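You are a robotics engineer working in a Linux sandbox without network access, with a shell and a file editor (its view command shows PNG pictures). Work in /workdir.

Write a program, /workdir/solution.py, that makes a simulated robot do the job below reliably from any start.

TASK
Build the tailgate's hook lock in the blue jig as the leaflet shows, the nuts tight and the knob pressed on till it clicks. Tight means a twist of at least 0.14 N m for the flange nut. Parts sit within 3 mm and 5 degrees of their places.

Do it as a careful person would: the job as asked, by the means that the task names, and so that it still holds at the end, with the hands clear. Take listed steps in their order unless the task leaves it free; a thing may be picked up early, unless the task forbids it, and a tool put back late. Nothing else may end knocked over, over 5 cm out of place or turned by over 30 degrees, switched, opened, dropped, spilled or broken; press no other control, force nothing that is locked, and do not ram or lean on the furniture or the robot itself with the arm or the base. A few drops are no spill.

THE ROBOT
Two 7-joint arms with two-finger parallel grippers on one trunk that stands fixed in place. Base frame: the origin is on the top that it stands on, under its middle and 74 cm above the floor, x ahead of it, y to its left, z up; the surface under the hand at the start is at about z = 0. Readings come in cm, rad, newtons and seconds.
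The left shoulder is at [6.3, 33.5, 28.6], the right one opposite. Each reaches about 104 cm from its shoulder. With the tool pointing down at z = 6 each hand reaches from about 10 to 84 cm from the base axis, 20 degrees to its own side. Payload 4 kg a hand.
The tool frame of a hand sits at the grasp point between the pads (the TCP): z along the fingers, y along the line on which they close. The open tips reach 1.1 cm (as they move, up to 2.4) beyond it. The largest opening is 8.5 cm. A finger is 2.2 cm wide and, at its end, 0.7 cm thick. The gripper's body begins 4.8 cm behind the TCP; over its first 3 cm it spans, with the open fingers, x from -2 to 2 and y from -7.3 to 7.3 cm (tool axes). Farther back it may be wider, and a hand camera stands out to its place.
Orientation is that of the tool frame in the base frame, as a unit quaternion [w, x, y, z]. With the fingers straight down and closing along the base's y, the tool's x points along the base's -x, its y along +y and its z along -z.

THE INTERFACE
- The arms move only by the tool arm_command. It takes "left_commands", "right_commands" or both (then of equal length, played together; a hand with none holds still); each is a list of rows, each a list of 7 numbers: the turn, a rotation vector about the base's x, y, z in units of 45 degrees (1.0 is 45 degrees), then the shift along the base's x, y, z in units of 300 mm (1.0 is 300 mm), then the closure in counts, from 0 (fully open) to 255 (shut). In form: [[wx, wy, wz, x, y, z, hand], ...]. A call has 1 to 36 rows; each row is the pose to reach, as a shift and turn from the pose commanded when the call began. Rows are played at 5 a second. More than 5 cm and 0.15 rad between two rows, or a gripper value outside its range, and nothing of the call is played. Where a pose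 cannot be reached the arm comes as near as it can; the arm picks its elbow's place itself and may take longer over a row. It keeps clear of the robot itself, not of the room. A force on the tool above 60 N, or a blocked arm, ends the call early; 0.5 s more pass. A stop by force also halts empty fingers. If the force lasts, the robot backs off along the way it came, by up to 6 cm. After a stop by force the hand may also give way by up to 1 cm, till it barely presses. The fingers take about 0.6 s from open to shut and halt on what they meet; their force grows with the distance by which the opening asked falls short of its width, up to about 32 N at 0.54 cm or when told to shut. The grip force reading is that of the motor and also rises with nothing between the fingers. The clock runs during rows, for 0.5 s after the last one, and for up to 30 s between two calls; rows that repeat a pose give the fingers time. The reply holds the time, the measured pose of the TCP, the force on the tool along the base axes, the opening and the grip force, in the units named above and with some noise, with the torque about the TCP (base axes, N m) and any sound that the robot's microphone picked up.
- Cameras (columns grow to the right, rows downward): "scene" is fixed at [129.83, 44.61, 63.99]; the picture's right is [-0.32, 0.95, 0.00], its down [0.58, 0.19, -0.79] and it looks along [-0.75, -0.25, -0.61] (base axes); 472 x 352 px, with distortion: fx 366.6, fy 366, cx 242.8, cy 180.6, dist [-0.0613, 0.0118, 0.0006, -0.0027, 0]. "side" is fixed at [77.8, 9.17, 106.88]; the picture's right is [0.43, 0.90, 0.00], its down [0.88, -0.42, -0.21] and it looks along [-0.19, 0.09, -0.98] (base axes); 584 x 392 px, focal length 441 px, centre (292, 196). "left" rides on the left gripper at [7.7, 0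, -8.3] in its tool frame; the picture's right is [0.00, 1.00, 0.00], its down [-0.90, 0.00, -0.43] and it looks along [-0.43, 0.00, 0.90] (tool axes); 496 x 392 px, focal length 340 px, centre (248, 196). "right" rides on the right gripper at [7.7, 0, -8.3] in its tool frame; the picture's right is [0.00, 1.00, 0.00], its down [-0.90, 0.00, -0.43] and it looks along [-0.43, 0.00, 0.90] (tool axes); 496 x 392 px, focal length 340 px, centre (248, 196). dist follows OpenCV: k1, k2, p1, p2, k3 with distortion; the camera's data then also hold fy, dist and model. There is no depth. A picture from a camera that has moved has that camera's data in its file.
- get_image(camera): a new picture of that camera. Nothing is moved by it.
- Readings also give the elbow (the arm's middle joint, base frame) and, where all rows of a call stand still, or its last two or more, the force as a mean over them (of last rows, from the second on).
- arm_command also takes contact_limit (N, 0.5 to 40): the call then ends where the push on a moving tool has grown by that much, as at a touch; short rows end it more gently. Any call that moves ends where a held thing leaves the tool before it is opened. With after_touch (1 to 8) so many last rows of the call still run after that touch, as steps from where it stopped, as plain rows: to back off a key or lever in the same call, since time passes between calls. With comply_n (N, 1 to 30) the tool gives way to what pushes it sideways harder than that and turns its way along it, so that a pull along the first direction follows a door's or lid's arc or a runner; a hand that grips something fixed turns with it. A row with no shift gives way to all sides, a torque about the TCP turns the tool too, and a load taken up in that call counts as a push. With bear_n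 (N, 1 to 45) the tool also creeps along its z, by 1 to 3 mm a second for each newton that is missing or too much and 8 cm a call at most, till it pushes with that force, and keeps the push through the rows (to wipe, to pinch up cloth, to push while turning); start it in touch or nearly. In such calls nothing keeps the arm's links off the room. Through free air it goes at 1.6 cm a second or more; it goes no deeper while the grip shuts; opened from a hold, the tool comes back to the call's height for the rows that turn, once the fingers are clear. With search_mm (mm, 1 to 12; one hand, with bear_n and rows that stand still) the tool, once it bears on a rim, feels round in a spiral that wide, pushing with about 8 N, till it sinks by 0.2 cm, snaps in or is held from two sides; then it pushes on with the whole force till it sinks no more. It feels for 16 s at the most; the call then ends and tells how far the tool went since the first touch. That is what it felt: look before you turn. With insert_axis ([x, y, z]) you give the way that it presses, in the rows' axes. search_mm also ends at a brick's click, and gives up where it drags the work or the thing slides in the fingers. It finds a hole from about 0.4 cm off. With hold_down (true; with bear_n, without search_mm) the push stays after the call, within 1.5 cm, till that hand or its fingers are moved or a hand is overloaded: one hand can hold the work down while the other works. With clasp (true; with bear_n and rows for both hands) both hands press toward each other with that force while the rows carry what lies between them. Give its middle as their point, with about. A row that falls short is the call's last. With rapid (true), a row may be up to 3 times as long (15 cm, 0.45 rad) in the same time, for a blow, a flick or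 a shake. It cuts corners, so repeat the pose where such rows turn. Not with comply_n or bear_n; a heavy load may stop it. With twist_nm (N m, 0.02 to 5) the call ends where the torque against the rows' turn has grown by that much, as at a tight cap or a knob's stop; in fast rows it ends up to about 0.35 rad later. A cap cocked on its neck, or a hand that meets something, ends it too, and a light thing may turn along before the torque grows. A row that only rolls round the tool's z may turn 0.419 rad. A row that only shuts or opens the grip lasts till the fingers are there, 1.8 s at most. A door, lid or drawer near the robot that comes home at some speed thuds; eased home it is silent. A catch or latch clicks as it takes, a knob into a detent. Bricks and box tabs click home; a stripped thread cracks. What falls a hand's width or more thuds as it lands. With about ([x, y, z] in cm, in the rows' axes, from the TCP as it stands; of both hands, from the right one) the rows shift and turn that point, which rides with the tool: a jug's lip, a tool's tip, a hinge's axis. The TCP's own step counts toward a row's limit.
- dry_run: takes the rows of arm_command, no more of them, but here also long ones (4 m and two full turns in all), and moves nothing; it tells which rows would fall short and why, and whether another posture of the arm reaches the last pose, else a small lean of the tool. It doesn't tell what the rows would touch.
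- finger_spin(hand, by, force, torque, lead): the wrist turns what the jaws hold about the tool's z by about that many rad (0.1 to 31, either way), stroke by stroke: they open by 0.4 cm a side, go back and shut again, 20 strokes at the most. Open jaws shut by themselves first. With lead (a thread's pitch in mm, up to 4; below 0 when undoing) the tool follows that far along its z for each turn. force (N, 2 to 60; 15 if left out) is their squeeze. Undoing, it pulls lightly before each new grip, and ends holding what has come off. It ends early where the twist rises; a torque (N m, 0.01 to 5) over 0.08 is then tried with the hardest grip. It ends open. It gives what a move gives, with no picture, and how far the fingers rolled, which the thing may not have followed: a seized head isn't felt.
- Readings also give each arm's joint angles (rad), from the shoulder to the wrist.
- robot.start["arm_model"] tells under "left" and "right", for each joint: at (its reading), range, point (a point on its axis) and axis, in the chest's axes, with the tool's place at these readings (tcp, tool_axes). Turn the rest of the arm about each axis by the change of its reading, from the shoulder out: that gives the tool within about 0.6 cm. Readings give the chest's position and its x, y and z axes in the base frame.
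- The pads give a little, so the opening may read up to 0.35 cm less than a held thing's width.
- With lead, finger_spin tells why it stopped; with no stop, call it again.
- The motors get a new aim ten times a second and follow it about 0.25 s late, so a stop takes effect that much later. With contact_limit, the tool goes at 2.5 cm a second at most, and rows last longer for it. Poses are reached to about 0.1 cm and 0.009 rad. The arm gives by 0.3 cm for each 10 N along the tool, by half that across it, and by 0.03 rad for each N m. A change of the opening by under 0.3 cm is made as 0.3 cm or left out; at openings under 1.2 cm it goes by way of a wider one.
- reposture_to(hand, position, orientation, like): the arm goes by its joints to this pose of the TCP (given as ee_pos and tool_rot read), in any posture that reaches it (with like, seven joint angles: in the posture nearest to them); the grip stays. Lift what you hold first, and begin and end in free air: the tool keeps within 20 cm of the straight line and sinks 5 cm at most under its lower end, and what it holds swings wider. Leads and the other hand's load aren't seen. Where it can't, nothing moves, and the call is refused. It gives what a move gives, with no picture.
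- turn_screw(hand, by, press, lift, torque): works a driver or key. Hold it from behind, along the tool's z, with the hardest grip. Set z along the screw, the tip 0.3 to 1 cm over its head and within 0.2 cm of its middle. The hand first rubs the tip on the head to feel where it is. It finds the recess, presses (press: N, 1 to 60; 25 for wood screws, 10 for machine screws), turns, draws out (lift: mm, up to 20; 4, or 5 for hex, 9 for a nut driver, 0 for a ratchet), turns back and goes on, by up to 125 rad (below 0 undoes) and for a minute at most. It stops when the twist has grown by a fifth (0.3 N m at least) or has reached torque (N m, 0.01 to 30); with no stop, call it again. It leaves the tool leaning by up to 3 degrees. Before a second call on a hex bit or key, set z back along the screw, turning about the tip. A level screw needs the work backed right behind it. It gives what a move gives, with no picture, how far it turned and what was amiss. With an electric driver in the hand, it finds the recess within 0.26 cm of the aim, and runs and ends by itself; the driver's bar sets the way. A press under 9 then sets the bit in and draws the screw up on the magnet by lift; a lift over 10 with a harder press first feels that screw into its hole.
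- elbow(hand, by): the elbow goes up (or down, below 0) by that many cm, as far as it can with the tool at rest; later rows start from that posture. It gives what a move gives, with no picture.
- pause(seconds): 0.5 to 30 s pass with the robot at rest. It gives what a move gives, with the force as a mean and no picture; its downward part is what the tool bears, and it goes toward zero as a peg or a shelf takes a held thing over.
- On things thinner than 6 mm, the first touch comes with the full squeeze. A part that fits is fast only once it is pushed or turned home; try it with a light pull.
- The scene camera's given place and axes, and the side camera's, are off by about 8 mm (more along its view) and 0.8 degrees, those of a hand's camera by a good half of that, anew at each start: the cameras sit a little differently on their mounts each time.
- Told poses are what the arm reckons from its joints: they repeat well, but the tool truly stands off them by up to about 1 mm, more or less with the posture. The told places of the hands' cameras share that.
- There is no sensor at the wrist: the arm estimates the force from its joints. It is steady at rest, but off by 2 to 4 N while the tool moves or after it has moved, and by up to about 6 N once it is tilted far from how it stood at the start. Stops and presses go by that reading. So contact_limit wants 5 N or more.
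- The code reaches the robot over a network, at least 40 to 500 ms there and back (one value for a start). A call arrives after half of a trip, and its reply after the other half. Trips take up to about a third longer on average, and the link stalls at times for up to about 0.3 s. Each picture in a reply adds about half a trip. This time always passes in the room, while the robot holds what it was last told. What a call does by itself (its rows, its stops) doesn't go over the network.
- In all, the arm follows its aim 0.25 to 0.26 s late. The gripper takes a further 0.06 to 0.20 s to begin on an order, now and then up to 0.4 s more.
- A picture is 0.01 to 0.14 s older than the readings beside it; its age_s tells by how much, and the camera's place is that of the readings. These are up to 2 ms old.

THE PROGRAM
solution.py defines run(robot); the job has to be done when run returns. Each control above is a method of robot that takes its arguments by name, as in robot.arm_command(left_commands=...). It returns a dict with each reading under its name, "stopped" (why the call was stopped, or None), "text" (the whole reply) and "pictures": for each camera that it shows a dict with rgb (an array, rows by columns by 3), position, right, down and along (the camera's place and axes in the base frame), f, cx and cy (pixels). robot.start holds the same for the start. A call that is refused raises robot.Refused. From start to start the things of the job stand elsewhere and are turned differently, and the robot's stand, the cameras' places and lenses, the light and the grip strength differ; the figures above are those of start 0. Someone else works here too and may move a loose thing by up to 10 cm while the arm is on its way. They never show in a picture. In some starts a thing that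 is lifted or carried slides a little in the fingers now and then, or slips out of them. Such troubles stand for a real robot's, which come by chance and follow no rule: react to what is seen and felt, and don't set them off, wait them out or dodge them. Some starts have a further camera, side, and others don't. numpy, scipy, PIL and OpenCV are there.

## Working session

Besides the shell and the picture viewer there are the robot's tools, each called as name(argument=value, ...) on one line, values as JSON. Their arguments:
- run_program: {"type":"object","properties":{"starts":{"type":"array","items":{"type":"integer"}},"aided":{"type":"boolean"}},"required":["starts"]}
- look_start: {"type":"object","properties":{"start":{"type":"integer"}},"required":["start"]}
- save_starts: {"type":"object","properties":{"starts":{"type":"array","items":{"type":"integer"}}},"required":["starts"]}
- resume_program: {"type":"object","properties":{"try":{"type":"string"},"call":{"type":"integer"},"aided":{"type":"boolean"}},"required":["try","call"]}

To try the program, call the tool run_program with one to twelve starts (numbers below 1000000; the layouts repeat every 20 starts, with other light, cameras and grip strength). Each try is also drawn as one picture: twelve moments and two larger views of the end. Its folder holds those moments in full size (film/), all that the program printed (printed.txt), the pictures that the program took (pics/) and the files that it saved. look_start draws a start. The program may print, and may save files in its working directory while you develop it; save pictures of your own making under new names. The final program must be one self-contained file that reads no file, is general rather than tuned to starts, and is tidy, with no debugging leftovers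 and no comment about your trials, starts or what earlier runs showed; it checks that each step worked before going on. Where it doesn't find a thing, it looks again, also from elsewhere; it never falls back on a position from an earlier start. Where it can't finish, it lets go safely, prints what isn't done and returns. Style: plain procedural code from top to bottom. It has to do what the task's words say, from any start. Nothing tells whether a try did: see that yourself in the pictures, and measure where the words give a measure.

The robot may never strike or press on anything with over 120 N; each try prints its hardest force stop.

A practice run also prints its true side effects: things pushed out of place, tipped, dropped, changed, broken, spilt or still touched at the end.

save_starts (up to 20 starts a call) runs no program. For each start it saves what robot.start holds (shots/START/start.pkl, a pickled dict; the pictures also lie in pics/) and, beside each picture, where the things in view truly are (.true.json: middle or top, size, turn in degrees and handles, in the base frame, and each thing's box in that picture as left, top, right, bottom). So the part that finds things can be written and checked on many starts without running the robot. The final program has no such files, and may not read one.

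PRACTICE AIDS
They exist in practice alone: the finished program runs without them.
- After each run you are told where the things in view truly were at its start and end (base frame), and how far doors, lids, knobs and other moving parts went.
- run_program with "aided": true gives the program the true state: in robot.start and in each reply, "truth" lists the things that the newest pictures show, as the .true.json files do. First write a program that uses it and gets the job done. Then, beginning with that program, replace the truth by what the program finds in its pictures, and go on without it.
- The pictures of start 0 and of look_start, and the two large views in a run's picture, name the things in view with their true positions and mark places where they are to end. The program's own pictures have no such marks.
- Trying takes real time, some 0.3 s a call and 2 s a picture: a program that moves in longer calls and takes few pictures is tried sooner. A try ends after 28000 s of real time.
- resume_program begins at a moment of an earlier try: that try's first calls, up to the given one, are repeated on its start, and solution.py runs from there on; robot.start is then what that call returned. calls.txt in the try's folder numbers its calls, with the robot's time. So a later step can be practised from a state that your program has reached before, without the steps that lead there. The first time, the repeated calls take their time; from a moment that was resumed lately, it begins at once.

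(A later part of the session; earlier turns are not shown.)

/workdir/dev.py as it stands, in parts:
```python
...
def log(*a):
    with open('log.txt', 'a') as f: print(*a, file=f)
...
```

run_program(starts=[20,21,24,28,29,32])

```text
start 20: the program ran to its end; ended at 1428 s after 537 calls; force stops 0; side effects: none; picture: runs/023_start20/film.png
truly, at the start (base frame, cm): back plate middle [82.4, -2.2, 2.8], turned 140.0 degrees; lock hook middle [88.6, 16.7, 0.5], turned -33.0 degrees; lock lever middle [84.0, 30.6, 1.4], turned 149.0 degrees; link bar middle [70.0, 22.5, 0.4], turned 111.0 degrees; pivot bush middle [36.1, 32.9, 1.7], turned 175.0 degrees; thrust washer middle [51.0, 31.5, 1.4], turned 180.0 degrees; spacer collar middle [39.8, 36.2, 0.9], turned -83.0 degrees; link pin middle [27.5, 33.0, 3.9], turned 180.0 degrees; pivot bush middle [41.4, 24.6, 1.7], turned 140.0 degrees; thrust washer middle [45.0, 31.5, 1.4], turned 180.0 degrees; spacer collar middle [8.2, 11.0, 0.9], turned 162.0 degrees; link pin middle [22.0, 33.0, 3.9], turned -180.0 degrees; rubber buffer middle [55.3, 4.6, 1.7], turned -59.0 degrees; cover plate middle [23.6, 16.3, 1.2], turned -176.0 degrees; safety pin middle [12.4, 20.2, 0.8], turned 0.0 degrees; flange nut middle [56.5, 26.0, 0.7], turned -85.0 degrees
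truly, at the end (base frame, cm): back plate middle [49.2, 15.9, 3.8], turned 180.0 degrees; lock hook middle [57.9, 16.4, 2.2], turned -180.0 degrees; lock lever middle [42.2, 17.1, 3.1], turned 179.0 degrees; link bar middle [50.0, 18.8, 3.1], turned 180.0 degrees; pivot bush middle [45.8, 15.8, 3.0], turned 57.0 degrees; thrust washer middle [54.2, 15.7, 1.5], turned -15.0 degrees; spacer collar middle [54.1, 15.7, 3.6], turned -151.0 degrees; link pin middle [46.6, 18.9, 3.1], turned 52.0 degrees; pivot bush middle [54.2, 15.7, 2.9], turned -63.0 degrees; thrust washer middle [45.8, 15.7, 1.5], turned -151.0 degrees; spacer collar middle [45.7, 15.8, 3.6], turned 86.0 degrees; link pin middle [53.3, 18.9, 3.1], turned 154.0 degrees; rubber buffer middle [50.0, 13.1, 3.0], turned -72.0 degrees; cover plate middle [48.8, 16.2, 5.8], turned 179.0 degrees; safety pin middle [42.7, 15.8, 4.0], turned 161.0 degrees; flange nut middle [54.2, 15.7, 5.6], turned 133.0 degrees
Not seen in place at the end: hook
19 1428.1 66

start 21: the program ran to its end; ended at 1674 s after 602 calls; force stops 0; side effects: none; picture: runs/023_start21/film.png
truly, at the start (base frame, cm): back plate middle [19.9, -9.0, 2.8], turned 29.0 degrees; lock hook middle [32.2, -31.9, 0.5], turned 155.0 degrees; lock lever middle [18.0, -25.6, 1.4], turned -81.0 degrees; link bar middle [63.6, -38.4, 0.4], turned -8.0 degrees; pivot bush middle [62.3, -3.7, 1.7], turned 140.0 degrees; thrust washer middle [49.0, -31.5, 1.4], turned 0.0 degrees; spacer collar middle [60.4, -29.1, 0.9], turned -56.0 degrees; link pin middle [72.5, -33.0, 3.9], turned 0.0 degrees; pivot bush middle [61.4, -33.5, 1.7], turned 107.0 degrees; thrust washer middle [54.5, -31.1, 1.4], turned -2.0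 degrees; spacer collar middle [100.1, -24.7, 0.9], turned -17.0 degrees; link pin middle [78.0, -33.0, 3.9], turned 0.0 degrees; rubber buffer middle [32.7, -19.9, 1.7], turned -72.0 degrees; cover plate middle [77.5, -11.9, 1.2], turned -166.0 degrees; safety pin middle [92.5, -26.3, 0.8], turned 89.0 degrees; flange nut middle [65.7, -27.1, 0.7], turned 72.0 degrees
truly, at the end (base frame, cm): back plate middle [50.9, -15.9, 3.8], turned 0.0 degrees; lock hook middle [42.1, -16.4, 2.2], turned -1.0 degrees; lock lever middle [57.8, -17.1, 3.1], turned 0.0 degrees; link bar middle [50.0, -18.9, 3.1], turned 0.0 degrees; pivot bush middle [54.3, -15.8, 3.0], turned -139.0 degrees; thrust washer middle [54.2, -15.8, 1.5], turned 45.0 degrees; spacer collar middle [45.9, -15.7, 3.6], turned 148.0 degrees; link pin middle [53.5, -19.0, 3.1], turned -163.0 degrees; pivot bush middle [45.9, -15.7, 2.9], turned -133.0 degrees; thrust washer middle [45.9, -15.7, 1.5], turned -106.0 degrees; spacer collar middle [54.3, -15.8, 3.6], turned 75.0 degrees; link pin middle [46.6, -18.9, 3.1], turned -12.0 degrees; rubber buffer middle [50.1, -13.2, 3.0], turned 46.0 degrees; cover plate middle [51.3, -16.2, 5.8], turned 0.0 degrees; safety pin middle [57.4, -15.8, 4.0], turned 100.0 degrees; flange nut middle [45.9, -15.7, 5.6], turned 131.0 degrees
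The lock is built.
19 1673.8 81

start 24: the program ran to its end; ended at 1530 s after 614 calls; force stops 0; side effects: none; picture: runs/023_start24/film.png
truly, at the start (base frame, cm): back plate middle [95.5, 7.2, 2.8], turned 179.0 degrees; lock hook middle [82.8, 19.1, 0.5], turned -11.0 degrees; lock lever middle [83.7, 31.8, 1.4], turned -102.0 degrees; link bar middle [68.5, 0.3, 0.4], turned 12.0 degrees; pivot bush middle [47.3, 26.4, 1.7], turned 135.0 degrees; thrust washer middle [56.2, 31.2, 1.4], turned -177.0 degrees; spacer collar middle [15.0, 34.8, 0.9], turned 32.0 degrees; link pin middle [32.5, 33.0, 3.9], turned 180.0 degrees; pivot bush middle [22.1, 22.0, 1.7], turned 168.0 degrees; thrust washer middle [50.0, 31.5, 1.4], turned 180.0 degrees; spacer collar middle [43.2, 31.7, 0.9], turned -41.0 degrees; link pin middle [27.0, 33.0, 3.9], turned -180.0 degrees; rubber buffer middle [53.1, -0.4, 1.7], turned -53.0 degrees; cover plate middle [22.9, 8.2, 1.2], turned 46.0 degrees; safety pin middle [35.7, 21.2, 0.8], turned -163.0 degrees; flange nut middle [8.6, 12.4, 0.7], turned -146.0 degrees
truly, at the end (base frame, cm): back plate middle [54.2, 15.8, 3.8], turned 180.0 degrees; lock hook middle [63.0, 16.5, 2.2], turned -180.0 degrees; lock lever middle [47.3, 17.0, 3.1], turned 180.0 degrees; link bar middle [55.0, 19.0, 3.1], turned -180.0 degrees; pivot bush middle [59.2, 15.7, 2.9], turned -76.0 degrees; thrust washer middle [59.3, 15.7, 1.5], turned -17.0 degrees; spacer collar middle [50.8, 15.7, 3.6], turned -102.0 degrees; link pin middle [58.4, 18.9, 3.1], turned 63.0 degrees; pivot bush middle [50.8, 15.7, 3.0], turned -28.0 degrees; thrust washer middle [50.8, 15.6, 1.5], turned 2.0 degrees; spacer collar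 middle [59.2, 15.7, 3.6], turned -30.0 degrees; link pin middle [51.6, 18.9, 3.1], turned 44.0 degrees; rubber buffer middle [55.0, 13.0, 3.0], turned -25.0 degrees; cover plate middle [53.8, 16.2, 5.8], turned 180.0 degrees; safety pin middle [47.7, 15.7, 4.0], turned 116.0 degrees; flange nut middle [59.2, 15.6, 5.6], turned 13.0 degrees
The lock is built.
19 1529.8 72

start 28: the program ran to its end; ended at 1642 s after 592 calls; force stops 0; side effects: none; picture: runs/023_start28/film.png
truly, at the start (base frame, cm): back plate middle [81.0, 0.5, 2.8], turned -74.0 degrees; lock hook middle [78.1, 19.4, 0.5], turned 141.0 degrees; lock lever middle [93.3, 25.5, 1.4], turned 158.0 degrees; link bar middle [62.2, 33.8, 0.4], turned 161.0 degrees; pivot bush middle [13.5, 5.3, 1.7], turned -13.0 degrees; thrust washer middle [51.0, 31.5, 1.4], turned 180.0 degrees; spacer collar middle [37.0, 35.9, 0.9], turned 124.0 degrees; pivot bush middle [29.2, 28.2, 1.7], turned -173.0 degrees; thrust washer middle [44.5, 32.0, 1.4], turned -176.0 degrees; spacer collar middle [18.8, 23.5, 0.9], turned 154.0 degrees; rubber buffer middle [11.9, 19.3, 1.7], turned -118.0 degrees; cover plate middle [24.3, 12.5, 1.2], turned -173.0 degrees; safety pin middle [20.1, -7.1, 0.8], turned 36.0 degrees; flange nut middle [6.7, 12.7, 0.7], turned -100.0 degrees; flange nut middle [23.7, 0.0, 0.7], turned 34.0 degrees; flange nut middle [27.2, 23.5, 0.7], turned -169.0 degrees
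truly, at the end (base frame, cm): back plate middle [49.2, 15.9, 3.8], turned 180.0 degrees; lock hook middle [57.9, 16.4, 2.2], turned -180.0 degrees; lock lever middle [42.2, 17.0, 3.1], turned 180.0 degrees; link bar middle [49.9, 18.9, 3.1], turned -179.0 degrees; pivot bush middle [54.2, 15.7, 3.0], turned 165.0 degrees; thrust washer middle [54.2, 15.7, 1.5], turned -44.0 degrees; spacer collar middle [54.2, 15.7, 3.6], turned -56.0 degrees; pivot bush middle [45.8, 15.7, 3.0], turned -46.0 degrees; thrust washer middle [45.8, 15.7, 1.5], turned 31.0 degrees; spacer collar middle [45.8, 15.7, 3.6], turned -98.0 degrees; rubber buffer middle [50.0, 13.2, 3.0], turned -153.0 degrees; cover plate middle [48.7, 16.2, 5.8], turned 180.0 degrees; safety pin middle [42.6, 15.8, 4.0], turned 101.0 degrees; flange nut middle [50.0, 13.1, 5.6], turned -47.0 degrees; flange nut middle [54.2, 15.7, 5.6], turned -107.0 degrees; flange nut middle [45.8, 15.7, 5.6], turned -105.0 degrees
The lock is built.
19 1641.4 90

start 29: the program ran to its end; ended at 1420 s after 576 calls; force stops 0; side effects: none; picture: runs/023_start29/film.png
truly, at the start (base frame, cm): back plate middle [88.7, 13.8, 2.8], turned -130.0 degrees; lock hook middle [74.9, 31.6, 0.5], turned 81.0 degrees; lock lever middle [94.3, 31.4, 1.4], turned -176.0 degrees; link bar middle [63.0, 34.6, 0.4], turned 148.0 degrees; pivot bush middle [32.4, 30.3, 1.7], turned 156.0 degrees; thrust washer middle [51.0, 31.5, 1.4], turned 180.0 degrees; spacer collar middle [39.9, 3.8, 0.9], turned 137.0 degrees; link pin middle [27.5, 33.0, 3.9], turned 180.0 degrees; pivot bush middle [51.7, 26.1, 1.7], turned -60.0 degrees; thrust washer middle [45.0, 31.5, 1.4], turned 180.0 degrees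; spacer collar middle [12.3, 23.0, 0.9], turned -51.0 degrees; link pin middle [22.0, 33.0, 3.9], turned -180.0 degrees; rubber buffer middle [20.0, 22.7, 1.7], turned 100.0 degrees; cover plate middle [17.4, -2.3, 1.2], turned -65.0 degrees; safety pin middle [27.3, 25.1, 0.8], turned -83.0 degrees; flange nut middle [0.3, 23.1, 0.7], turned 58.0 degrees
truly, at the end (base frame, cm): back plate middle [49.1, 15.8, 3.8], turned 180.0 degrees; lock hook middle [57.9, 16.4, 2.2], turned 180.0 degrees; lock lever middle [42.2, 17.0, 3.1], turned 180.0 degrees; link bar middle [50.0, 18.9, 3.1], turned -180.0 degrees; pivot bush middle [45.7, 15.7, 3.0], turned 9.0 degrees; thrust washer middle [54.1, 15.6, 1.5], turned 134.0 degrees; spacer collar middle [54.1, 15.7, 3.6], turned -165.0 degrees; link pin middle [53.4, 18.9, 3.1], turned 121.0 degrees; thrust washer middle [45.7, 15.7, 1.5], turned 15.0 degrees; spacer collar middle [45.7, 15.7, 3.6], turned 69.0 degrees; link pin middle [46.6, 18.9, 3.1], turned 32.0 degrees; rubber buffer middle [49.9, 13.1, 3.0], turned 47.0 degrees; cover plate middle [48.7, 16.2, 5.8], turned 180.0 degrees; safety pin middle [42.7, 15.7, 4.0], turned -30.0 degrees; flange nut middle [49.9, 13.1, 5.6], turned 73.0 degrees; flange nut middle [54.1, 15.7, 5.6], turned -167.0 degrees
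The lock is built.
19 1419.5 77

start 32: the program ran to its end; ended at 1627 s after 529 calls; force stops 0; side effects: none; picture: runs/023_start32/film.png
truly, at the start (base frame, cm): back plate middle [14.2, 0.6, 2.8], turned -62.0 degrees; lock hook middle [22.8, -28.0, 0.5], turned 33.0 degrees; lock lever middle [31.6, -7.0, 1.4], turned 60.0 degrees; link bar middle [37.8, -31.1, 0.4], turned 81.0 degrees; pivot bush middle [53.5, -26.1, 1.7], turned -173.0 degrees; thrust washer middle [49.0, -31.5, 1.4], turned 0.0 degrees; spacer collar middle [98.9, -7.8, 0.9], turned -48.0 degrees; link pin middle [72.5, -33.0, 3.9], turned 0.0 degrees; pivot bush middle [76.8, -28.0, 1.7], turned -122.0 degrees; thrust washer middle [54.8, -31.0, 1.4], turned 1.0 degrees; spacer collar middle [79.8, -23.5, 0.9], turned 58.0 degrees; link pin middle [78.0, -33.0, 3.9], turned 0.0 degrees; rubber buffer middle [60.9, -1.3, 1.7], turned 156.0 degrees; cover plate middle [85.5, -8.3, 1.2], turned -118.0 degrees; safety pin middle [65.2, -30.2, 0.8], turned -153.0 degrees; flange nut middle [70.8, -10.3, 0.7], turned 91.0 degrees
truly, at the end (base frame, cm): back plate middle [50.8, -15.9, 3.8], turned 0.0 degrees; lock hook middle [42.0, -16.4, 2.2], turned 0.0 degrees; lock lever middle [57.9, -17.0, 3.1], turned 0.0 degrees; link bar middle [50.1, -18.9, 3.1], turned 0.0 degrees; pivot bush middle [45.8, -15.7, 3.0], turned -97.0 degrees; thrust washer middle [54.2, -15.8, 1.5], turned 164.0 degrees; spacer collar middle [54.3, -15.8, 3.6], turned 19.0 degrees; link pin middle [46.7, -18.9, 3.1], turned 168.0 degrees; pivot bush middle [54.2, -15.8, 3.0], turned 136.0 degrees; thrust washer middle [45.8, -15.7, 1.5], turned 162.0 degrees; spacer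 collar middle [45.7, -15.6, 3.6], turned 138.0 degrees; link pin middle [53.5, -18.9, 3.1], turned -78.0 degrees; rubber buffer middle [50.0, -13.2, 3.0], turned 109.0 degrees; cover plate middle [51.3, -16.2, 5.8], turned -1.0 degrees; safety pin middle [57.3, -15.7, 4.0], turned 78.0 degrees; flange nut middle [54.2, -15.8, 5.6], turned 73.0 degrees
The lock is built.
19 1627.2 78
```

View /workdir/runs/023_start20/film.png

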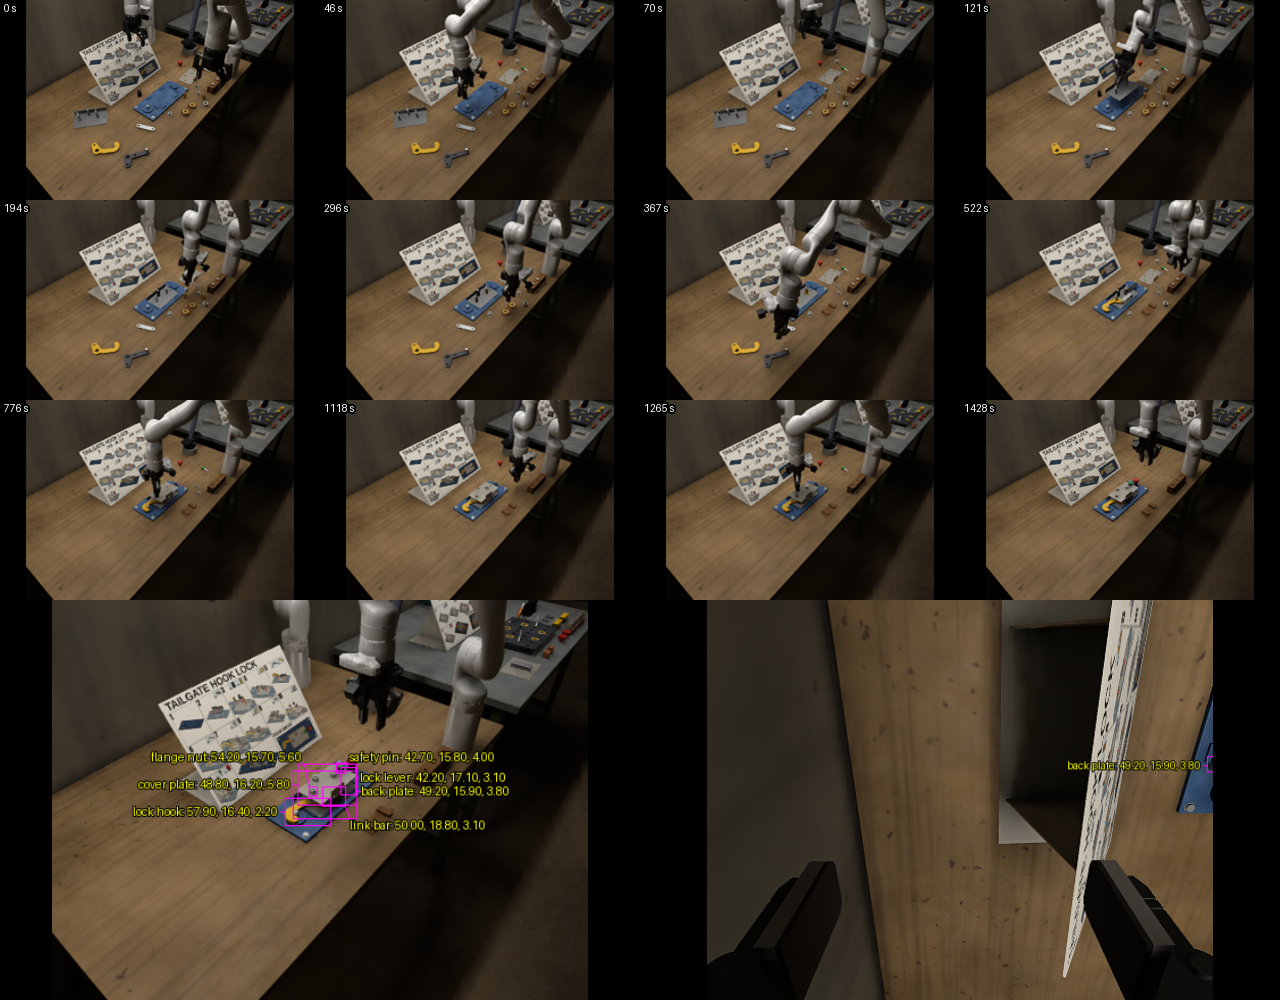

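```bash
cd /workdir; cat > sm.sh <<'E'
#!/bin/bash
# sm.sh batch : events per run
for d in /workdir/runs/$1_*; do echo "== $(basename $d) $(tail -1 $d/printed.txt)"; awk '{ if ($1 ~ /^[0-9]+$/) n=$1 } /^CHECK/{st=$4" "$5} 
/REFUSED|blocked|left the|thud|crack|Trace|Error/{s=$0; sub(/.*op [0-9.]+ [0-9.]+/,"",s); print " ", n, "[" st "] !", substr(s,1,110); next}
/# SLIPPED|# stuck|# closer|# missing \[.[a-z]/ || (/# still/ && $3<0.5) || (/# review/ && /True/ && ($3+$4)<0.6) || (/# settle/ && ($3+$4)<0.5) || (/# grip/ && ($3+$4)<0.45) || (/# rolled/ && ($3<34 || $3>42)) {s=$0; gsub(/ +/," ",s); print " ", n, "[" st "]", substr(s,4,120)}' $d/log.txt; done
E
chmod +x sm.sh; ./sm.sh 023; grep -h "# final" runs/023*/log.txt | sed "s/np.float64//g; s/[()',]//g"; grep -h "# pressed" runs/023*/log.txt | tr '\n' ' '
```

```text
== 023_start20 19 1428.1 66
  52 [0 back] review back plate 0.891 [82.953 -2.782 -0.045] True
  57 [0 back] grip back plate 0.888 [-0.017 -0.04 0.003 -0.005 0. 0.001] 0.95
  59 [0 back] grip back plate 0.873 [-0.03 0.004 -0.006 0.001 0.007 -0.001] 0.95
  60 [0 back] ! 60 reposture_to REFUSED it found no way there; nothing moved [49.038 13.151 11.654] [ 0.7    0.51   0.     2.3
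  63 [0 back] grip back plate 0.828 [-0.14 0.025 -0.004 0.004 0.031 -0.015] 0.95
  65 [0 back] grip back plate 0.858 [-0.002 -0.003 -0.004 -0. 0. -0. ] 0.95
  67 [0 back] stuck 0.331
  69 [0 back] grip back plate 0.915 [ 0.053 -0.032 0.031 -0.007 0.014 0.014] 0.95
  72 [0 back] settle back plate 0.929 [ 0.112 0.063 0. 0. -0. 0.004]
  115 [2 bush] stuck 3.391
  139 [3 bush] stuck 3.226
  164 [4 washer] stuck 3.013
  212 [6 lever] stuck 2.913
  214 [6 lever] stuck 0.698
  267 [8 link] review link bar 0.788 [70.007 22.553 -0.024] True
  272 [8 link] grip link bar 0.946 [-0.022 -0.002 0.003 -0.001 0.006 -0.002] 1.96
  274 [8 link] grip link bar 0.912 [-0.004 -0.001 0.001 -0.001 0.001 0. ] 1.96
  276 [8 link] grip link bar 0.948 [ 0.009 0.001 -0.002 0.003 -0.002 0.001] 1.96
  278 [8 link] grip link bar 0.914 [-0. -0. -0.004 -0.001 0.001 -0. ] 1.96
  281 [8 link] grip link bar 0.927 [ 0.001 0.002 0.001 0. 0. -0. ] 1.96
  284 [8 link] settle link bar 0.967 [-0.023 -0.016 0. 0. 0. -0.005]
  289 [9 link] review link pin 0.826 [21.965 33.016 2.562] True
  294 [9 link] grip link pin 0.944 [-0.044 -0.004 0. 0. -0. 0. ] 1.6
  296 [9 link] grip link pin 0.958 [ 0.003 0.007 -0.003 0. -0.001 -0. ] 1.6
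  298 [9 link] grip link pin 0.958 [ 0.003 -0. -0.001 0. -0.001 0. ] 1.6
  300 [9 link] grip link pin 0.922 [ 0.002 -0.009 -0. -0. -0. 0. ] 1.6
  303 [9 link] grip link pin 0.894 [-0.001 -0.003 0. -0. 0. 0. ] 1.6
  306 [9 link] settle link pin 0.888 [-0.034 0.076 0. -0. -0. 0. ]
  310 [10 link] review link pin 0.816 [27.458 33.016 2.583] True
  315 [10 link] grip link pin 0.91 [-0.103 -0.008 -0. -0. -0. -0. ] 1.6
  317 [10 link] grip link pin 0.941 [ 0.002 -0.005 0. -0. -0.001 0. ] 1.6
  319 [10 link] grip link pin 0.935 [ 0.002 0.002 0.006 -0. -0. -0. ] 1.6
  321 [10 link] grip link pin 0.895 [-0.001 -0.001 -0.006 -0. 0. -0. ] 1.6
  324 [10 link] grip link pin 0.788 [-0.001 -0.004 -0.001 0. 0. 0. ] 1.6
  327 [10 link] settle link pin 0.812 [ 0.062 0.042 0. -0. 0. 0.001]
  345 [11 collar] stuck 1.966
  369 [12 collar] stuck 1.98
  380 [13 cover] review cover plate 0.976 [24.86 16.018 0.034] True
  385 [13 cover] grip cover plate 0.843 [-0.045 -0.001 0.086 0.011 -0. -0.001] 0.28
  387 [13 cover] grip cover plate 0.807 [-0.005 -0.005 -0.001 -0.007 -0. 0.001] 0.28
  390 [13 cover] grip cover plate 0.863 [-0.008 -0.002 -0.003 -0.001 0.002 0.001] 0.28
  392 [13 cover] grip cover plate 0.841 [ 0.003 -0.004 0.002 -0.002 -0.002 -0. ] 0.28
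  395 [13 cover] grip cover plate 0.868 [-0.001 0.004 0.036 0.005 -0. -0. ] 0.28
  398 [13 cover] settle cover plate 0.57 [-0.019 0.054 -0. -0. -0. -0.001]
  483 [17 safety] review safety pin 0.948 [12.537 23.199 0.316] True
  489 [17 safety] grip safety pin 0.851 [ 0.007 -0.026 0.147 -0.001 -0.026 -0.005] 2.16
  491 [17 safety] grip safety pin 0.85 [-0.004 0.001 0.023 -0. -0.001 0.002] 2.16
  491 [17 safety] ! 491 reposture_to REFUSED it found no way there; nothing moved [41.689 14.331 15.999] [ 1.075  0.77   0.     1.
  494 [17 safety] grip safety pin 0.968 [-0.018 0.009 0.029 0.001 0.005 -0. ] 2.16
  496 [17 safety] grip safety pin 0.968 [ 0.032 -0.002 0.025 -0.001 -0.004 -0. ] 2.16
  499 [17 safety] grip safety pin 0.986 [-0.084 -0.007 0.021 -0.001 0.017 0. ] 2.16
  502 [17 safety] settle safety pin 0.82 [ 0.043 0.021 0. 0. 0. -0. ]
  520 [18 knob] stuck 1.247
== 023_start21 19 1673.8 81
  51 [0 back] review back plate 0.937 [19.162 -9.306 0.003] True
  56 [0 back] grip back plate 0.757 [ 0.056 0.103 -0.159 0.017 0.001 -0.008] 0.96
  58 [0 back] grip back plate 0.8 [-0.04 0.019 -0.263 0.011 -0.008 0.005] 0.96
  60 [0 back] grip back plate 0.748 [-0.002 0.018 -0.054 -0. 0.003 0.006] 0.96
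  62 [0 back] grip back plate 0.708 [-0.008 0.05 -0.166 0.024 -0.006 0.001] 0.96
  65 [0 back] grip back plate 0.762 [-0.003 -0.019 0.022 0.002 -0.004 -0.002] 0.96
  68 [0 back] settle back plate 0.591 [-0.052 0.005 -0. 0. 0. 0.006]
  88 [1 buffer] stuck 5.773
  113 [2 bush] stuck 3.431
  137 [3 bush] stuck 3.448
  229 [6 lever] stuck 2.991
  265 [8 link] review link bar 0.837 [ 63.649 -38.42 0.044] True
  270 [8 link] grip link bar 0.949 [-0.031 0. -0.038 -0. 0.006 0. ] 1.95
  272 [8 link] grip link bar 0.926 [ 0.005 0. -0.014 -0.001 -0.001 -0. ] 1.95
  274 [8 link] grip link bar 0.94 [ 0.014 -0.002 -0.018 -0.002 -0.004 0. ] 1.95
  276 [8 link] grip link bar 0.923 [ 0.008 0.002 -0.01 0.002 -0. -0. ] 1.95
  279 [8 link] grip link bar 0.919 [ 0.001 -0.001 -0.005 0.001 -0. -0. ] 1.95
  282 [8 link] settle link bar 0.91 [-0.023 -0.012 0. -0. 0. -0.002]
  287 [9 link] review link pin 0.815 [ 72.531 -32.999 2.418] True
  292 [9 link] grip link pin 0.895 [-0.029 0.002 0. -0. -0. 0. ] 1.61
  294 [9 link] grip link pin 0.922 [-0. -0.004 -0.017 -0. -0. 0. ] 1.61
  296 [9 link] grip link pin 0.819 [-0.003 0.006 0.002 -0. 0.001 -0. ] 1.61
  298 [9 link] grip link pin 0.804 [-0.004 0.004 0.001 -0. 0.001 -0. ] 1.61
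  301 [9 link] grip link pin 0.806 [ 0.001 0.017 -0.328 0. -0. -0. ] 1.61
  304 [9 link] settle link pin 0.707 [ 0.031 0.014 -0. -0. 0. -0.001]
  308 [10 link] review link pin 0.758 [ 78.014 -33.013 2.409] True
  313 [10 link] grip link pin 0.934 [-0.016 -0.029 0. 0. -0. -0. ] 1.61
  315 [10 link] grip link pin 0.925 [-0.002 0.016 -0.011 0. 0. 0. ] 1.61
  317 [10 link] grip link pin 0.898 [-0.004 0.003 0.039 0. 0.001 0. ] 1.61
  319 [10 link] grip link pin 0.837 [-0.004 0.005 0.006 0. 0.001 0. ] 1.61
  321 [10 link] stuck 0.253
  323 [10 link] grip link pin 0.787 [ 0.001 0.021 -0.024 0. -0. 0. ] 1.61
  326 [10 link] settle link pin 0.967 [-0.065 0.187 0. -0. -0. -0. ]
  344 [11 collar] stuck 1.97
  370 [12 collar] stuck 1.782
  381 [13 cover] review cover plate 0.966 [ 78.867 -11.929 -0.027] True
  386 [13 cover] grip cover plate 0.928 [ 0.04 -0.012 -0.046 -0.001 -0.003 -0.005] 0.28
  388 [13 cover] grip cover plate 0.96 [ 0.002 -0.002 -0.047 -0.005 -0.002 0. ] 0.28
  392 [13 cover] grip cover plate 0.933 [-0.001 -0.001 -0.006 0. 0.001 0.001] 0.28
  400 [13 cover] review cover plate 0.973 [25.977 0.05 -0.013] True
  405 [13 cover] grip cover plate 0.958 [ 0.031 -0.003 0.029 -0.007 0.002 0.003] 0.28
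  407 [13 cover] grip cover plate 0.946 [-0. 0.011 -0.047 0.01 0. 0. ] 0.28
  409 [13 cover] grip cover plate 0.943 [ 0.005 -0.009 -0.011 0.002 0.001 -0.002] 0.28
  411 [13 cover] grip cover plate 0.947 [-0.003 -0.001 -0.004 0. 0.001 -0. ] 0.28
  414 [13 cover] grip cover plate 0.963 [-0.005 -0.02 0.026 -0.004 0.002 -0.002] 0.28
  417 [13 cover] settle cover plate 0.774 [-0.025 0.019 0. 0. -0. 0.001]
  512 [16 nut] stuck 0.904
  528 [17 safety] review safety pin 0.873 [ 89.683 -26.059 0.167] True
  533 [17 safety] grip safety pin 0.902 [ 0.057 0.029 0.127 0. -0.021 0.009] 2.17
  535 [17 safety] grip safety pin 0.909 [ 0.002 -0.02 0.029 0.001 -0.007 -0.008] 2.17
  539 [17 safety] grip safety pin 0.939 [ 0.003 0.024 -0.019 0. 0.006 0.006] 2.17
  548 [17 safety] review safety pin 0.962 [44.062 -2.992 0.25 ] True
  553 [17 safety] grip safety pin 0.907 [ 0.018 -0.005 0.127 0. -0.02 0.002] 2.17
  555 [17 safety] grip safety pin 0.8 [ 0.023 -0.013 0.005 -0.001 -0. -0.001] 2.17
  558 [17 safety] grip safety pin 0.907 [-0.034 -0.005 0.021 -0. 0.006 0. ] 2.17
  560 [17 safety] grip safety pin 0.86 [ 0.053 0.013 0.022 0.003 -0.008 0. ] 2.17
  562 [17 safety] stuck 0.255
  564 [17 safety] grip safety pin 0.928 [-0.051 0.012 0.023 -0.001 0.008 -0. ] 2.17
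  567 [17 safety] settle safety pin 0.719 [ 0.088 -0.01 0. 0. 0. 0. ]
== 023_start24 19 1529.8 72
  51 [0 back] review back plate 0.984 [96.276 6.954 -0.046] True
  56 [0 back] grip back plate 0.907 [ 0.013 -0.008 0.059 -0.006 0.001 0.001] 0.96
  62 [0 back] grip back plate 0.882 [-0.269 -0.019 0.012 0.004 0.009 -0.085] 0.96
  64 [0 back] grip back plate 0.891 [-0.037 0.006 -0.009 0.003 0.009 -0.003] 0.96
  66 [0 back] grip back plate 0.895 [ 0.002 0.002 0.007 0. -0. 0. ] 0.96
  68 [0 back] stuck 0.522
  70 [0 back] grip back plate 0.863 [ 0.075 -0.017 0.054 -0.005 0.001 0.023] 0.96
  73 [0 back] settle back plate 0.982 [ 0.049 0.104 0. 0. -0. 0.004]
  93 [1 buffer] stuck 3.426
  118 [2 bush] stuck 3.349
  188 [5 washer] stuck 2.993
  234 [6 lever] stuck 3.268
  288 [8 link] review link bar 0.931 [68.478 0.193 -0.064] True
  293 [8 link] grip link bar 0.952 [ 0.009 -0.003 0.032 -0.001 -0.004 -0.005] 1.96
  295 [8 link] grip link bar 0.949 [ 0.001 -0.001 0.001 -0.003 0.001 -0. ] 1.96
  298 [8 link] grip link bar 0.975 [-0.005 0.004 0.007 0.001 -0. 0.001] 1.96
  300 [8 link] grip link bar 0.919 [-0.001 0.001 -0.001 0.001 0.001 0. ] 1.96
  303 [8 link] grip link bar 0.933 [ 0.002 0.002 -0.001 0.002 0. -0. ] 1.96
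  306 [8 link] settle link bar 0.967 [-0.005 0.039 0. -0. 0. 0.005]
  311 [9 link] review link pin 0.872 [32.465 32.967 2.49 ] True
  316 [9 link] grip link pin 0.957 [ 0.007 0.008 0. -0. -0. -0. ] 1.6
  318 [9 link] grip link pin 0.973 [-0.002 -0. 0.001 -0. -0. -0. ] 1.6
  320 [9 link] grip link pin 0.902 [-0.005 0.002 0.014 0. 0.001 -0. ] 1.6
  322 [9 link] grip link pin 0.907 [-0.006 -0.001 0.002 0. 0.001 -0. ] 1.6
  325 [9 link] grip link pin 0.897 [-0.002 -0.005 0.008 -0. 0. 0. ] 1.6
  328 [9 link] settle link pin 0.88 [ 0.036 0.056 0. -0. 0. -0.001]
  332 [10 link] review link pin 0.849 [26.968 32.963 2.482] True
  337 [10 link] grip link pin 0.965 [ 0.011 -0.007 0. -0. -0. 0. ] 1.6
  339 [10 link] grip link pin 0.974 [-0.002 -0.004 -0.004 -0. 0. 0. ] 1.6
  341 [10 link] grip link pin 0.96 [-0.001 0.009 0.002 -0. 0. -0. ] 1.6
  343 [10 link] grip link pin 0.902 [-0.003 0.007 -0.001 0. 0.001 -0. ] 1.6
  346 [10 link] grip link pin 0.906 [-0.001 -0.004 0.001 0. 0. 0. ] 1.6
  349 [10 link] settle link pin 0.858 [ 0.006 0.008 0. -0. 0. 0. ]
  367 [11 collar] stuck 1.948
  392 [12 collar] stuck 1.98
  403 [13 cover] review cover plate 0.965 [21.598 7.536 0.028] True
  408 [13 cover] grip cover plate 0.936 [-0.01 0.002 -0.004 0.009 -0.002 0.002] 0.28
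  410 [13 cover] grip cover plate 0.971 [-0.002 0.003 -0.041 -0.01 0. 0. ] 0.28
  412 [13 cover] grip cover plate 0.966 [ 0.001 -0.008 0.001 0.002 -0. -0. ] 0.28
  414 [13 cover] grip cover plate 0.957 [-0. 0.001 -0.005 0.001 0. 0. ] 0.28
  417 [13 cover] grip cover plate 0.937 [0.002 0.008 0.023 0.007 0.002 0.001] 0.28
  420 [13 cover] settle cover plate 0.729 [-0.01 0.016 0. -0. 0. 0. ]
  558 [17 safety] review safety pin 1.003 [36.424 18.415 0.372] True
  563 [17 safety] grip safety pin 0.913 [-0.011 -0.001 0.079 0. -0.015 -0.001] 2.16
  565 [17 safety] grip safety pin 0.925 [ 0.002 0.015 0.004 0.001 -0. 0.002] 2.16
  566 [17 safety] ! 566 reposture_to REFUSED it found no way there; nothing moved [45.95  15.259 16.98 ] [ 1.148  0.816  0.     2.
  570 [17 safety] grip safety pin 0.917 [-0.006 -0.018 0.009 -0.003 0.003 -0.001] 2.16
  572 [17 safety] grip safety pin 0.909 [ 0.023 0.003 0.009 0. -0.003 -0.001] 2.16
  574 [17 safety] stuck 0.241
  576 [17 safety] grip safety pin 0.902 [ 0.004 -0.014 0.014 -0.004 -0.003 0. ] 2.16
  579 [17 safety] settle safety pin 0.856 [ 0.07 0.057 0. -0. 0. -0.001]
== 023_start28 19 1641.4 90
  51 [0 back] review back plate 0.991 [80.934 1.383 0.011] True
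  56 [0 back] grip back plate 0.89 [-0.003 0.022 0.008 0.002 -0.003 0.001] 0.97
  58 [0 back] grip back plate 0.914 [-0.019 0.001 -0.014 -0.001 0.005 0. ] 0.97
  62 [0 back] grip back plate 0.966 [ 0.008 -0.019 0.016 -0.004 0.001 0.001] 0.97
  64 [0 back] grip back plate 0.943 [ 0.001 -0.003 0.006 -0.001 0. 0. ] 0.97
  67 [0 back] grip back plate 0.932 [ 0.005 -0.003 0.007 -0.001 -0.001 0. ] 0.97
  70 [0 back] settle back plate 0.952 [ 0.003 0.008 0. 0. 0. -0.002]
  75 [1 buffer] review buffer 0.479 [11.941 19.254 0.009] True
  269 [8 link] review link bar 0.949 [62.234 33.806 -0.036] True
  274 [8 link] grip link bar 0.954 [ 0.032 -0.003 -0.03 0.004 0.003 -0.001] 1.96
  276 [8 link] grip link bar 0.955 [ 0.01 0.001 -0.015 0.003 -0.002 -0. ] 1.96
  278 [8 link] grip link bar 0.973 [ 0.004 0.002 -0.004 0.003 -0.001 0. ] 1.96
  280 [8 link] grip link bar 0.947 [ 0.001 -0.001 -0.002 -0.002 -0. -0. ] 1.96
  283 [8 link] grip link bar 0.973 [-0.001 0. 0.001 -0. 0. -0. ] 1.96
  286 [8 link] settle link bar 0.957 [-0.076 -0.019 0. 0. 0. -0.005]
  291 [9 link] review link pin 0.879 [27.507 33.014 2.538] True
  296 [9 link] grip link pin 0.921 [-0.062 0.007 -0. 0. 0. -0. ] 1.6
  298 [9 link] grip link pin 0.987 [ 0.002 -0.005 -0.003 -0. -0. 0. ] 1.6
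  300 [9 link] grip link pin 0.946 [-0.004 0.009 0.006 -0. 0.001 -0. ] 1.6
  302 [9 link] grip link pin 0.961 [-0.002 0.003 0.002 0. 0. -0. ] 1.6
  305 [9 link] grip link pin 0.889 [-0.001 0. 0.002 -0. 0. 0. ] 1.6
  308 [9 link] settle link pin 0.935 [ 0.049 0.062 0. -0. 0. 0.001]
  312 [10 link] review link pin 0.916 [21.953 33.007 2.471] True
  317 [10 link] grip link pin 0.972 [-0.029 -0.004 0. 0. -0. 0. ] 1.6
  319 [10 link] grip link pin 0.956 [-0.004 -0.003 -0.004 -0. 0. 0. ] 1.6
  321 [10 link] grip link pin 0.975 [-0.002 0.01 -0.001 0. 0. -0. ] 1.6
  323 [10 link] grip link pin 0.98 [-0.002 0.002 0.001 0. 0. -0. ] 1.6
  326 [10 link] grip link pin 0.912 [-0.002 -0. 0.004 -0. 0. 0. ] 1.6
  329 [10 link] settle link pin 0.951 [ 0.058 0.078 0. -0. 0. -0. ]
  380 [13 cover] review cover plate 0.982 [25.59 12.181 -0.008] True
  385 [13 cover] grip cover plate 0.896 [-0.027 0.014 0.013 0.003 -0.003 0.005] 0.29
  387 [13 cover] grip cover plate 0.9 [-0.009 0.017 -0.032 -0.012 0.001 0.006] 0.29
  390 [13 cover] grip cover plate 0.932 [-0.007 -0.02 0.018 0. -0.002 -0.005] 0.29
  392 [13 cover] grip cover plate 0.906 [ 0. -0.01 -0.003 0.007 0.002 -0. ] 0.29
  395 [13 cover] grip cover plate 0.938 [ 0. 0.002 0.014 0.005 0.002 -0. ] 0.29
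  398 [13 cover] settle cover plate 0.937 [-0.013 -0.037 0.001 -0. 0. -0.003]
  521 [17 safety] review safety pin 1.082 [18.329 -4.851 0.351] True
  526 [17 safety] grip safety pin 0.96 [-0.026 -0.008 0.044 0. -0.003 0.002] 2.17
  528 [17 safety] grip safety pin 0.926 [ 0.002 0.048 -0.006 0.001 0. 0.008] 2.17
  532 [17 safety] grip safety pin 0.934 [-0.001 -0.047 0.011 -0.001 -0.001 -0.008] 2.17
  540 [17 safety] review safety pin 0.994 [22.909 -0.039 0.335] True
  545 [17 safety] grip safety pin 0.982 [-0.043 0.009 -0.065 0. 0.003 0. ] 2.17
  547 [17 safety] grip safety pin 0.979 [-0.016 -0. -0.004 -0. 0.001 -0. ] 2.17
  549 [17 safety] grip safety pin 0.966 [-0.009 0.001 0.02 0. 0.002 -0. ] 2.17
  551 [17 safety] grip safety pin 0.983 [-0.008 0.004 0.015 0. 0.001 -0. ] 2.17
  553 [17 safety] stuck 0.252
  555 [17 safety] grip safety pin 0.983 [-0.004 0.002 0.014 0.001 0.001 0. ] 2.17
  558 [17 safety] settle safety pin 0.985 [-0.023 0.015 0. -0. -0. -0. ]
  577 [18 knob] stuck 1.366
== 023_start29 19 1419.5 77
  51 [0 back] review back plate 0.969 [89.387 14.334 0.003] True
  56 [0 back] grip back plate 0.871 [ 0.012 0.006 -0.087 -0.003 -0.003 -0.001] 0.95
  59 [0 back] grip back plate 0.906 [ 0.007 0.013 -0.019 -0.001 0.002 0.01 ] 0.95
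  63 [0 back] grip back plate 0.849 [-0.006 0.007 0.009 -0. 0.002 -0.001] 0.95
  65 [0 back] grip back plate 0.858 [-0.005 -0.002 -0.008 0.001 0. 0. ] 0.95
  67 [0 back] stuck 0.67
  69 [0 back] grip back plate 0.858 [-0.046 0.007 -0.045 -0.002 0.023 0.01 ] 0.95
  72 [0 back] settle back plate 0.972 [ 0.085 0.074 0. -0. -0. 0.003]
  161 [4 washer] stuck 3.086
  250 [7 hook] stuck 2.902
  252 [7 hook] stuck 1.509
  263 [8 link] review link bar 0.835 [63.047 34.696 -0.085] True
  268 [8 link] grip link bar 0.955 [-0.004 -0.007 0.005 0. -0.003 0.003] 1.97
  270 [8 link] grip link bar 0.945 [ 0.001 -0.001 0.001 0. -0. -0. ] 1.97
  272 [8 link] grip link bar 0.948 [ 0.004 0.005 -0.002 0.001 -0.001 0.001] 1.97
  274 [8 link] grip link bar 0.918 [-0.003 -0. 0. 0.002 0.001 -0. ] 1.97
  277 [8 link] grip link bar 0.965 [ 0.002 0. -0.002 0. -0. 0. ] 1.97
  280 [8 link] settle link bar 0.955 [-0.009 0.028 0. -0. 0. 0.004]
  285 [9 link] review link pin 0.831 [27.533 33.049 2.351] True
  290 [9 link] grip link pin 0.937 [ 0.068 0.013 0.001 0. -0. -0. ] 1.6
  292 [9 link] grip link pin 0.949 [-0.004 -0.015 0.008 -0. 0.001 0. ] 1.6
  294 [9 link] grip link pin 0.84 [-0.005 0.013 0.014 -0. 0.001 0. ] 1.6
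  296 [9 link] grip link pin 0.91 [-0.006 0.001 -0.004 -0. 0.001 0. ] 1.6
  299 [9 link] grip link pin 0.895 [-0.002 0.004 0.01 0. -0. 0. ] 1.6
  302 [9 link] settle link pin 0.91 [ 0.061 -0.005 -0. -0. 0. -0.001]
  306 [10 link] review link pin 0.886 [22.031 33.008 2.401] True
  311 [10 link] grip link pin 0.937 [-0.033 -0.002 0. 0. -0. 0. ] 1.6
  313 [10 link] grip link pin 0.958 [-0.002 -0.007 0.005 -0. 0. 0. ] 1.6
  315 [10 link] grip link pin 0.886 [-0.003 0.003 0.001 -0. 0. -0. ] 1.6
  317 [10 link] grip link pin 0.9 [-0.002 0.01 0.003 -0. 0. -0. ] 1.6
  320 [10 link] grip link pin 0.907 [-0.002 0.004 0.003 0. 0. -0. ] 1.6
  323 [10 link] settle link pin 0.935 [-0.026 -0.014 -0. 0. -0. -0. ]
  343 [11 collar] stuck 1.997
  367 [12 collar] stuck 1.922
  379 [13 cover] review cover plate 0.98 [17.307 -0.964 -0.04 ] True
  384 [13 cover] grip cover plate 0.897 [-0.005 -0.006 -0.002 -0.003 -0.002 -0.001] 0.27
  386 [13 cover] grip cover plate 0.857 [ 0.01 0.012 -0.029 0.001 -0. 0.002] 0.27
  390 [13 cover] grip cover plate 0.892 [-0.005 0.007 -0.011 0.001 0.001 0. ] 0.27
  392 [13 cover] grip cover plate 0.848 [ 0.002 -0.003 -0.003 0. -0. 0. ] 0.27
  395 [13 cover] grip cover plate 0.882 [-0.015 -0.025 0.027 -0.003 0.002 -0.004] 0.27
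  398 [13 cover] settle cover plate 0.665 [ 0.084 0.039 0. -0. 0. 0.001]
  501 [17 safety] review safety pin 1.058 [30.247 25.491 0.257] True
  506 [17 safety] grip safety pin 0.867 [-0.028 0.028 0.013 0.002 0.005 -0.002] 2.21
  508 [17 safety] grip safety pin 0.919 [-0.024 -0.02 0.042 0.001 0.007 0.004] 2.21
  512 [17 safety] grip safety pin 0.873 [-0.019 -0.016 0.027 0.001 0.004 0.004] 2.21
  524 [17 safety] review safety pin 0.995 [43.961 2.922 0.302] True
  529 [17 safety] grip safety pin 0.875 [-0.035 0.054 0.022 -0. -0.013 0.003] 2.18
  531 [17 safety] grip safety pin 0.876 [-0.01 0.015 0.005 -0. -0.001 0.003] 2.18
  535 [17 safety] grip safety pin 0.974 [ 0.001 -0.012 0.031 -0.002 0.002 0.001] 2.18
  537 [17 safety] grip safety pin 0.99 [ 0.027 -0.001 0.027 -0. -0.003 0. ] 2.18
  540 [17 safety] grip safety pin 0.986 [-0.079 0.006 0.008 0.001 0.016 0. ] 2.18
  543 [17 safety] settle safety pin 0.976 [-0.033 -0.039 0. 0. -0. 0. ]
  561 [18 knob] stuck 1.331
== 023_start32 19 1627.2 78
  46 [] missing ['bush']
  55 [] closer bush 0.696 [ 76.715 -28.084 1.297] [(np.float64(0.93), array([ 76.818, -28.08 , 0.039]), array([-0., 0., 1.])), (
  62 [0 back] review back plate 0.975 [13.97 1.34 0.076] True
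  67 [0 back] grip back plate 0.873 [-0.006 0.061 -0.118 0.007 0. -0.001] 0.96
  69 [0 back] grip back plate 0.842 [-0.014 -0.011 -0.102 -0.006 0.002 0.006] 0.96
  72 [0 back] grip back plate 0.828 [-0.003 0.014 -0.028 -0.002 0. 0.002] 0.96
  74 [0 back] grip back plate 0.819 [-0.001 -0.002 0.003 0.002 0.002 -0. ] 0.96
  76 [0 back] stuck 0.477
  78 [0 back] grip back plate 0.756 [-0.024 0.006 0.064 0.001 -0.001 0.011] 0.96
  81 [0 back] settle back plate 0.919 [-0.079 -0.156 -0. -0. 0. -0.002]
  99 [1 buffer] stuck 3.504
  124 [2 bush] stuck 3.387
  150 [3 bush] stuck 3.623
  152 [3 bush] stuck 0.214
  224 [6 lever] stuck 3.05
  258 [8 link] review link bar 0.84 [ 37.811 -31.095 0.058] True
  263 [8 link] grip link bar 0.97 [ 0.005 0.006 -0.018 0.002 0.002 -0.007] 1.95
  265 [8 link] grip link bar 0.961 [ 0.005 -0.002 -0.007 -0.001 -0.002 0. ] 1.95
  267 [8 link] grip link bar 0.972 [ 0.002 0.001 0.001 -0.001 -0. 0. ] 1.95
  269 [8 link] grip link bar 0.959 [ 0.001 0. -0.001 -0. -0.001 -0. ] 1.95
  272 [8 link] grip link bar 0.959 [ 0.003 -0. -0.007 -0.001 -0. 0. ] 1.95
  275 [8 link] settle link bar 0.945 [ 0.004 -0.014 0. -0. 0. -0.001]
  280 [9 link] review link pin 0.824 [ 72.493 -33.057 2.478] True
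  285 [9 link] grip link pin 0.943 [ 0.073 0.009 0. -0. -0. 0. ] 1.6
  287 [9 link] grip link pin 0.924 [-0.004 -0.007 -0.015 -0. 0.001 -0. ] 1.6
  289 [9 link] grip link pin 0.842 [-0.006 0.002 0.021 -0. 0.001 0. ] 1.6
  291 [9 link] grip link pin 0.84 [-0.006 0.001 0.005 -0. 0.001 0. ] 1.6
  294 [9 link] grip link pin 0.833 [ 0.001 0.014 0.007 0. -0. 0. ] 1.6
  297 [9 link] settle link pin 0.955 [-0.016 0.081 -0. -0. -0. 0.002]
  301 [10 link] review link pin 0.83 [ 77.998 -33.05 2.467] True
  306 [10 link] grip link pin 0.92 [ 0. -0.004 0. 0. -0. -0. ] 1.6
  308 [10 link] grip link pin 0.904 [-0.007 0.004 -0.016 0. 0.001 0. ] 1.6
  310 [10 link] grip link pin 0.872 [-0.005 -0.005 0.049 0. 0.001 -0. ] 1.6
  312 [10 link] grip link pin 0.956 [-0.006 0.007 -0.019 -0. 0.001 0. ] 1.6
  315 [10 link] grip link pin 0.945 [-0.002 -0.005 0.01 -0. 0. -0. ] 1.6
  318 [10 link] settle link pin 0.984 [ 0.056 0.012 0. 0. 0. -0. ]
  338 [11 collar] stuck 1.91
  349 [12 collar] review collar 0.014 [98.752 -7.797 0.007] True
  376 [13 cover] review cover plate 0.975 [86.503 -7.411 0.049] True
  381 [13 cover] grip cover plate 0.934 [-0.046 0.007 -0.058 0.002 -0.002 -0.002] 0.29
  383 [13 cover] grip cover plate 0.951 [ 0.007 0.009 -0.036 0.007 -0. 0.002] 0.29
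  385 [13 cover] grip cover plate 0.965 [-0.005 0.01 -0.003 0.001 0. 0.001] 0.29
  387 [13 cover] grip cover plate 0.957 [-0. 0.002 -0. 0.001 -0. 0.001] 0.29
  390 [13 cover] grip cover plate 0.957 [-0.001 -0.008 0.009 -0.002 -0. -0.001] 0.29
  393 [13 cover] settle cover plate 0.967 [-0.032 0.055 0.001 0. 0. -0.009]
  475 [17 safety] review safety pin 0.998 [ 66.64 -32.724 0.325] True
  480 [17 safety] grip safety pin 0.854 [-0.02 -0.025 0.096 -0.001 -0.022 -0.003] 2.18
  482 [17 safety] grip safety pin 0.885 [-0.012 0.007 0.013 0. -0.001 0.003] 2.18
  486 [17 safety] grip safety pin 0.989 [-0.006 -0.018 0.03 -0.005 0.003 -0. ] 2.18
  488 [17 safety] grip safety pin 0.969 [ 0.021 0.004 0.025 0. -0.003 -0. ] 2.18
  491 [17 safety] grip safety pin 0.972 [-0.06 0.007 0.019 0.002 0.013 -0. ] 2.18
  494 [17 safety] settle safety pin 0.955 [ 0.083 0. 0. -0. 0. -0. ]
   # final [back p 0.62 0.88 buffer 0.07 0.77 bush 0.0 0.0 bush 0.0 0.0 washer 0.0 0.0 washer 0.0 0.0 lever 0.14 0.79 hook 0.38 0.2 link b 0.0 0.0 link p 0.0 0.0 link p 0.0 0.0 collar 0.0 0.0 collar 0.0 0.0 cover  0.81 0.9 nut 0.96 0.78 nut 0.82 0.8 nut 0.98 0.89 safety 0.67 0.75 knob 0.94 0.84]
   # final [back p 0.59 0.9 buffer 0.1 0.43 bush 0.0 0.0 bush 0.0 0.0 washer 0.0 0.0 washer 0.0 0.0 lever 0.11 0.85 hook 0.44 0.92 link b 0.0 0.0 link p 0.0 0.0 link p 0.0 0.0 collar 0.0 0.0 collar 0.0 0.0 cover  0.8 0.92 nut 0.97 0.82 nut 0.98 0.85 nut 0.84 0.64 safety 0.69 0.87 knob 1.0 0.93]
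   # final [back p 0.6 0.88 buffer 0.02 0.88 bush 0.0 0.0 bush 0.0 0.0 washer 0.0 0.0 washer 0.0 0.0 lever 0.1 0.81 hook 0.35 0.87 link b 0.0 0.0 link p 0.0 0.0 link p 0.0 0.0 collar 0.0 0.0 collar 0.0 0.0 cover  0.8 0.89 nut 0.97 0.9 nut 0.99 0.91 nut 0.84 0.71 safety 0.73 0.88 knob 1.0 0.8]
   # final [back p 0.59 0.89 buffer 0.08 0.83 bush 0.0 0.0 bush 0.0 0.0 washer 0.0 0.0 washer 0.0 0.0 lever 0.14 0.87 hook 0.36 0.93 link b 0.0 0.0 link p 0.0 0.0 link p 0.0 0.0 collar 0.0 0.0 collar 0.0 0.0 cover  0.82 0.86 nut 0.95 0.89 nut 0.94 0.94 nut 0.96 0.94 safety 0.58 0.89 knob 1.0 0.92]
   # final [back p 0.6 0.89 buffer 0.05 0.89 bush 0.0 0.0 bush 0.0 0.0 washer 0.0 0.0 washer 0.0 0.0 lever 0.1 0.75 hook 0.4 0.66 link b 0.0 0.0 link p 0.0 0.0 link p 0.0 0.0 collar 0.0 0.0 collar 0.0 0.0 cover  0.8 0.92 nut 0.97 0.89 nut 0.87 0.91 nut 0.87 0.91 safety 0.69 0.9 knob 1.0 0.9]
   # final [back p 0.41 0.83 buffer 0.0 0.0 bush 0.0 0.0 bush 0.0 0.0 washer 0.0 0.0 washer 0.0 0.0 lever 0.16 0.83 hook 0.31 0.98 link b 0.17 0.98 link p 0.03 0.11 link p 0.0 0.0 collar 0.0 0.0 collar 0.0 0.0 cover  0.78 0.95 nut 0.99 0.92 nut 0.98 0.9 nut 0.96 0.9 safety 0.76 0.97 knob 1.0 0.92]
   # pressed 14 0.226 False    # pressed 20 0.126 True    # pressed 14 0.268 False    # pressed 20 0.179 True    # pressed 14 0.25 False    # pressed 20 0.16 True    # pressed 14 0.187 False    # pressed 20 0.087 True    # pressed 14 0.264 False    # pressed 20 0.144 True    # pressed 14 0.251 False    # pressed 20 0.135 True 
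```

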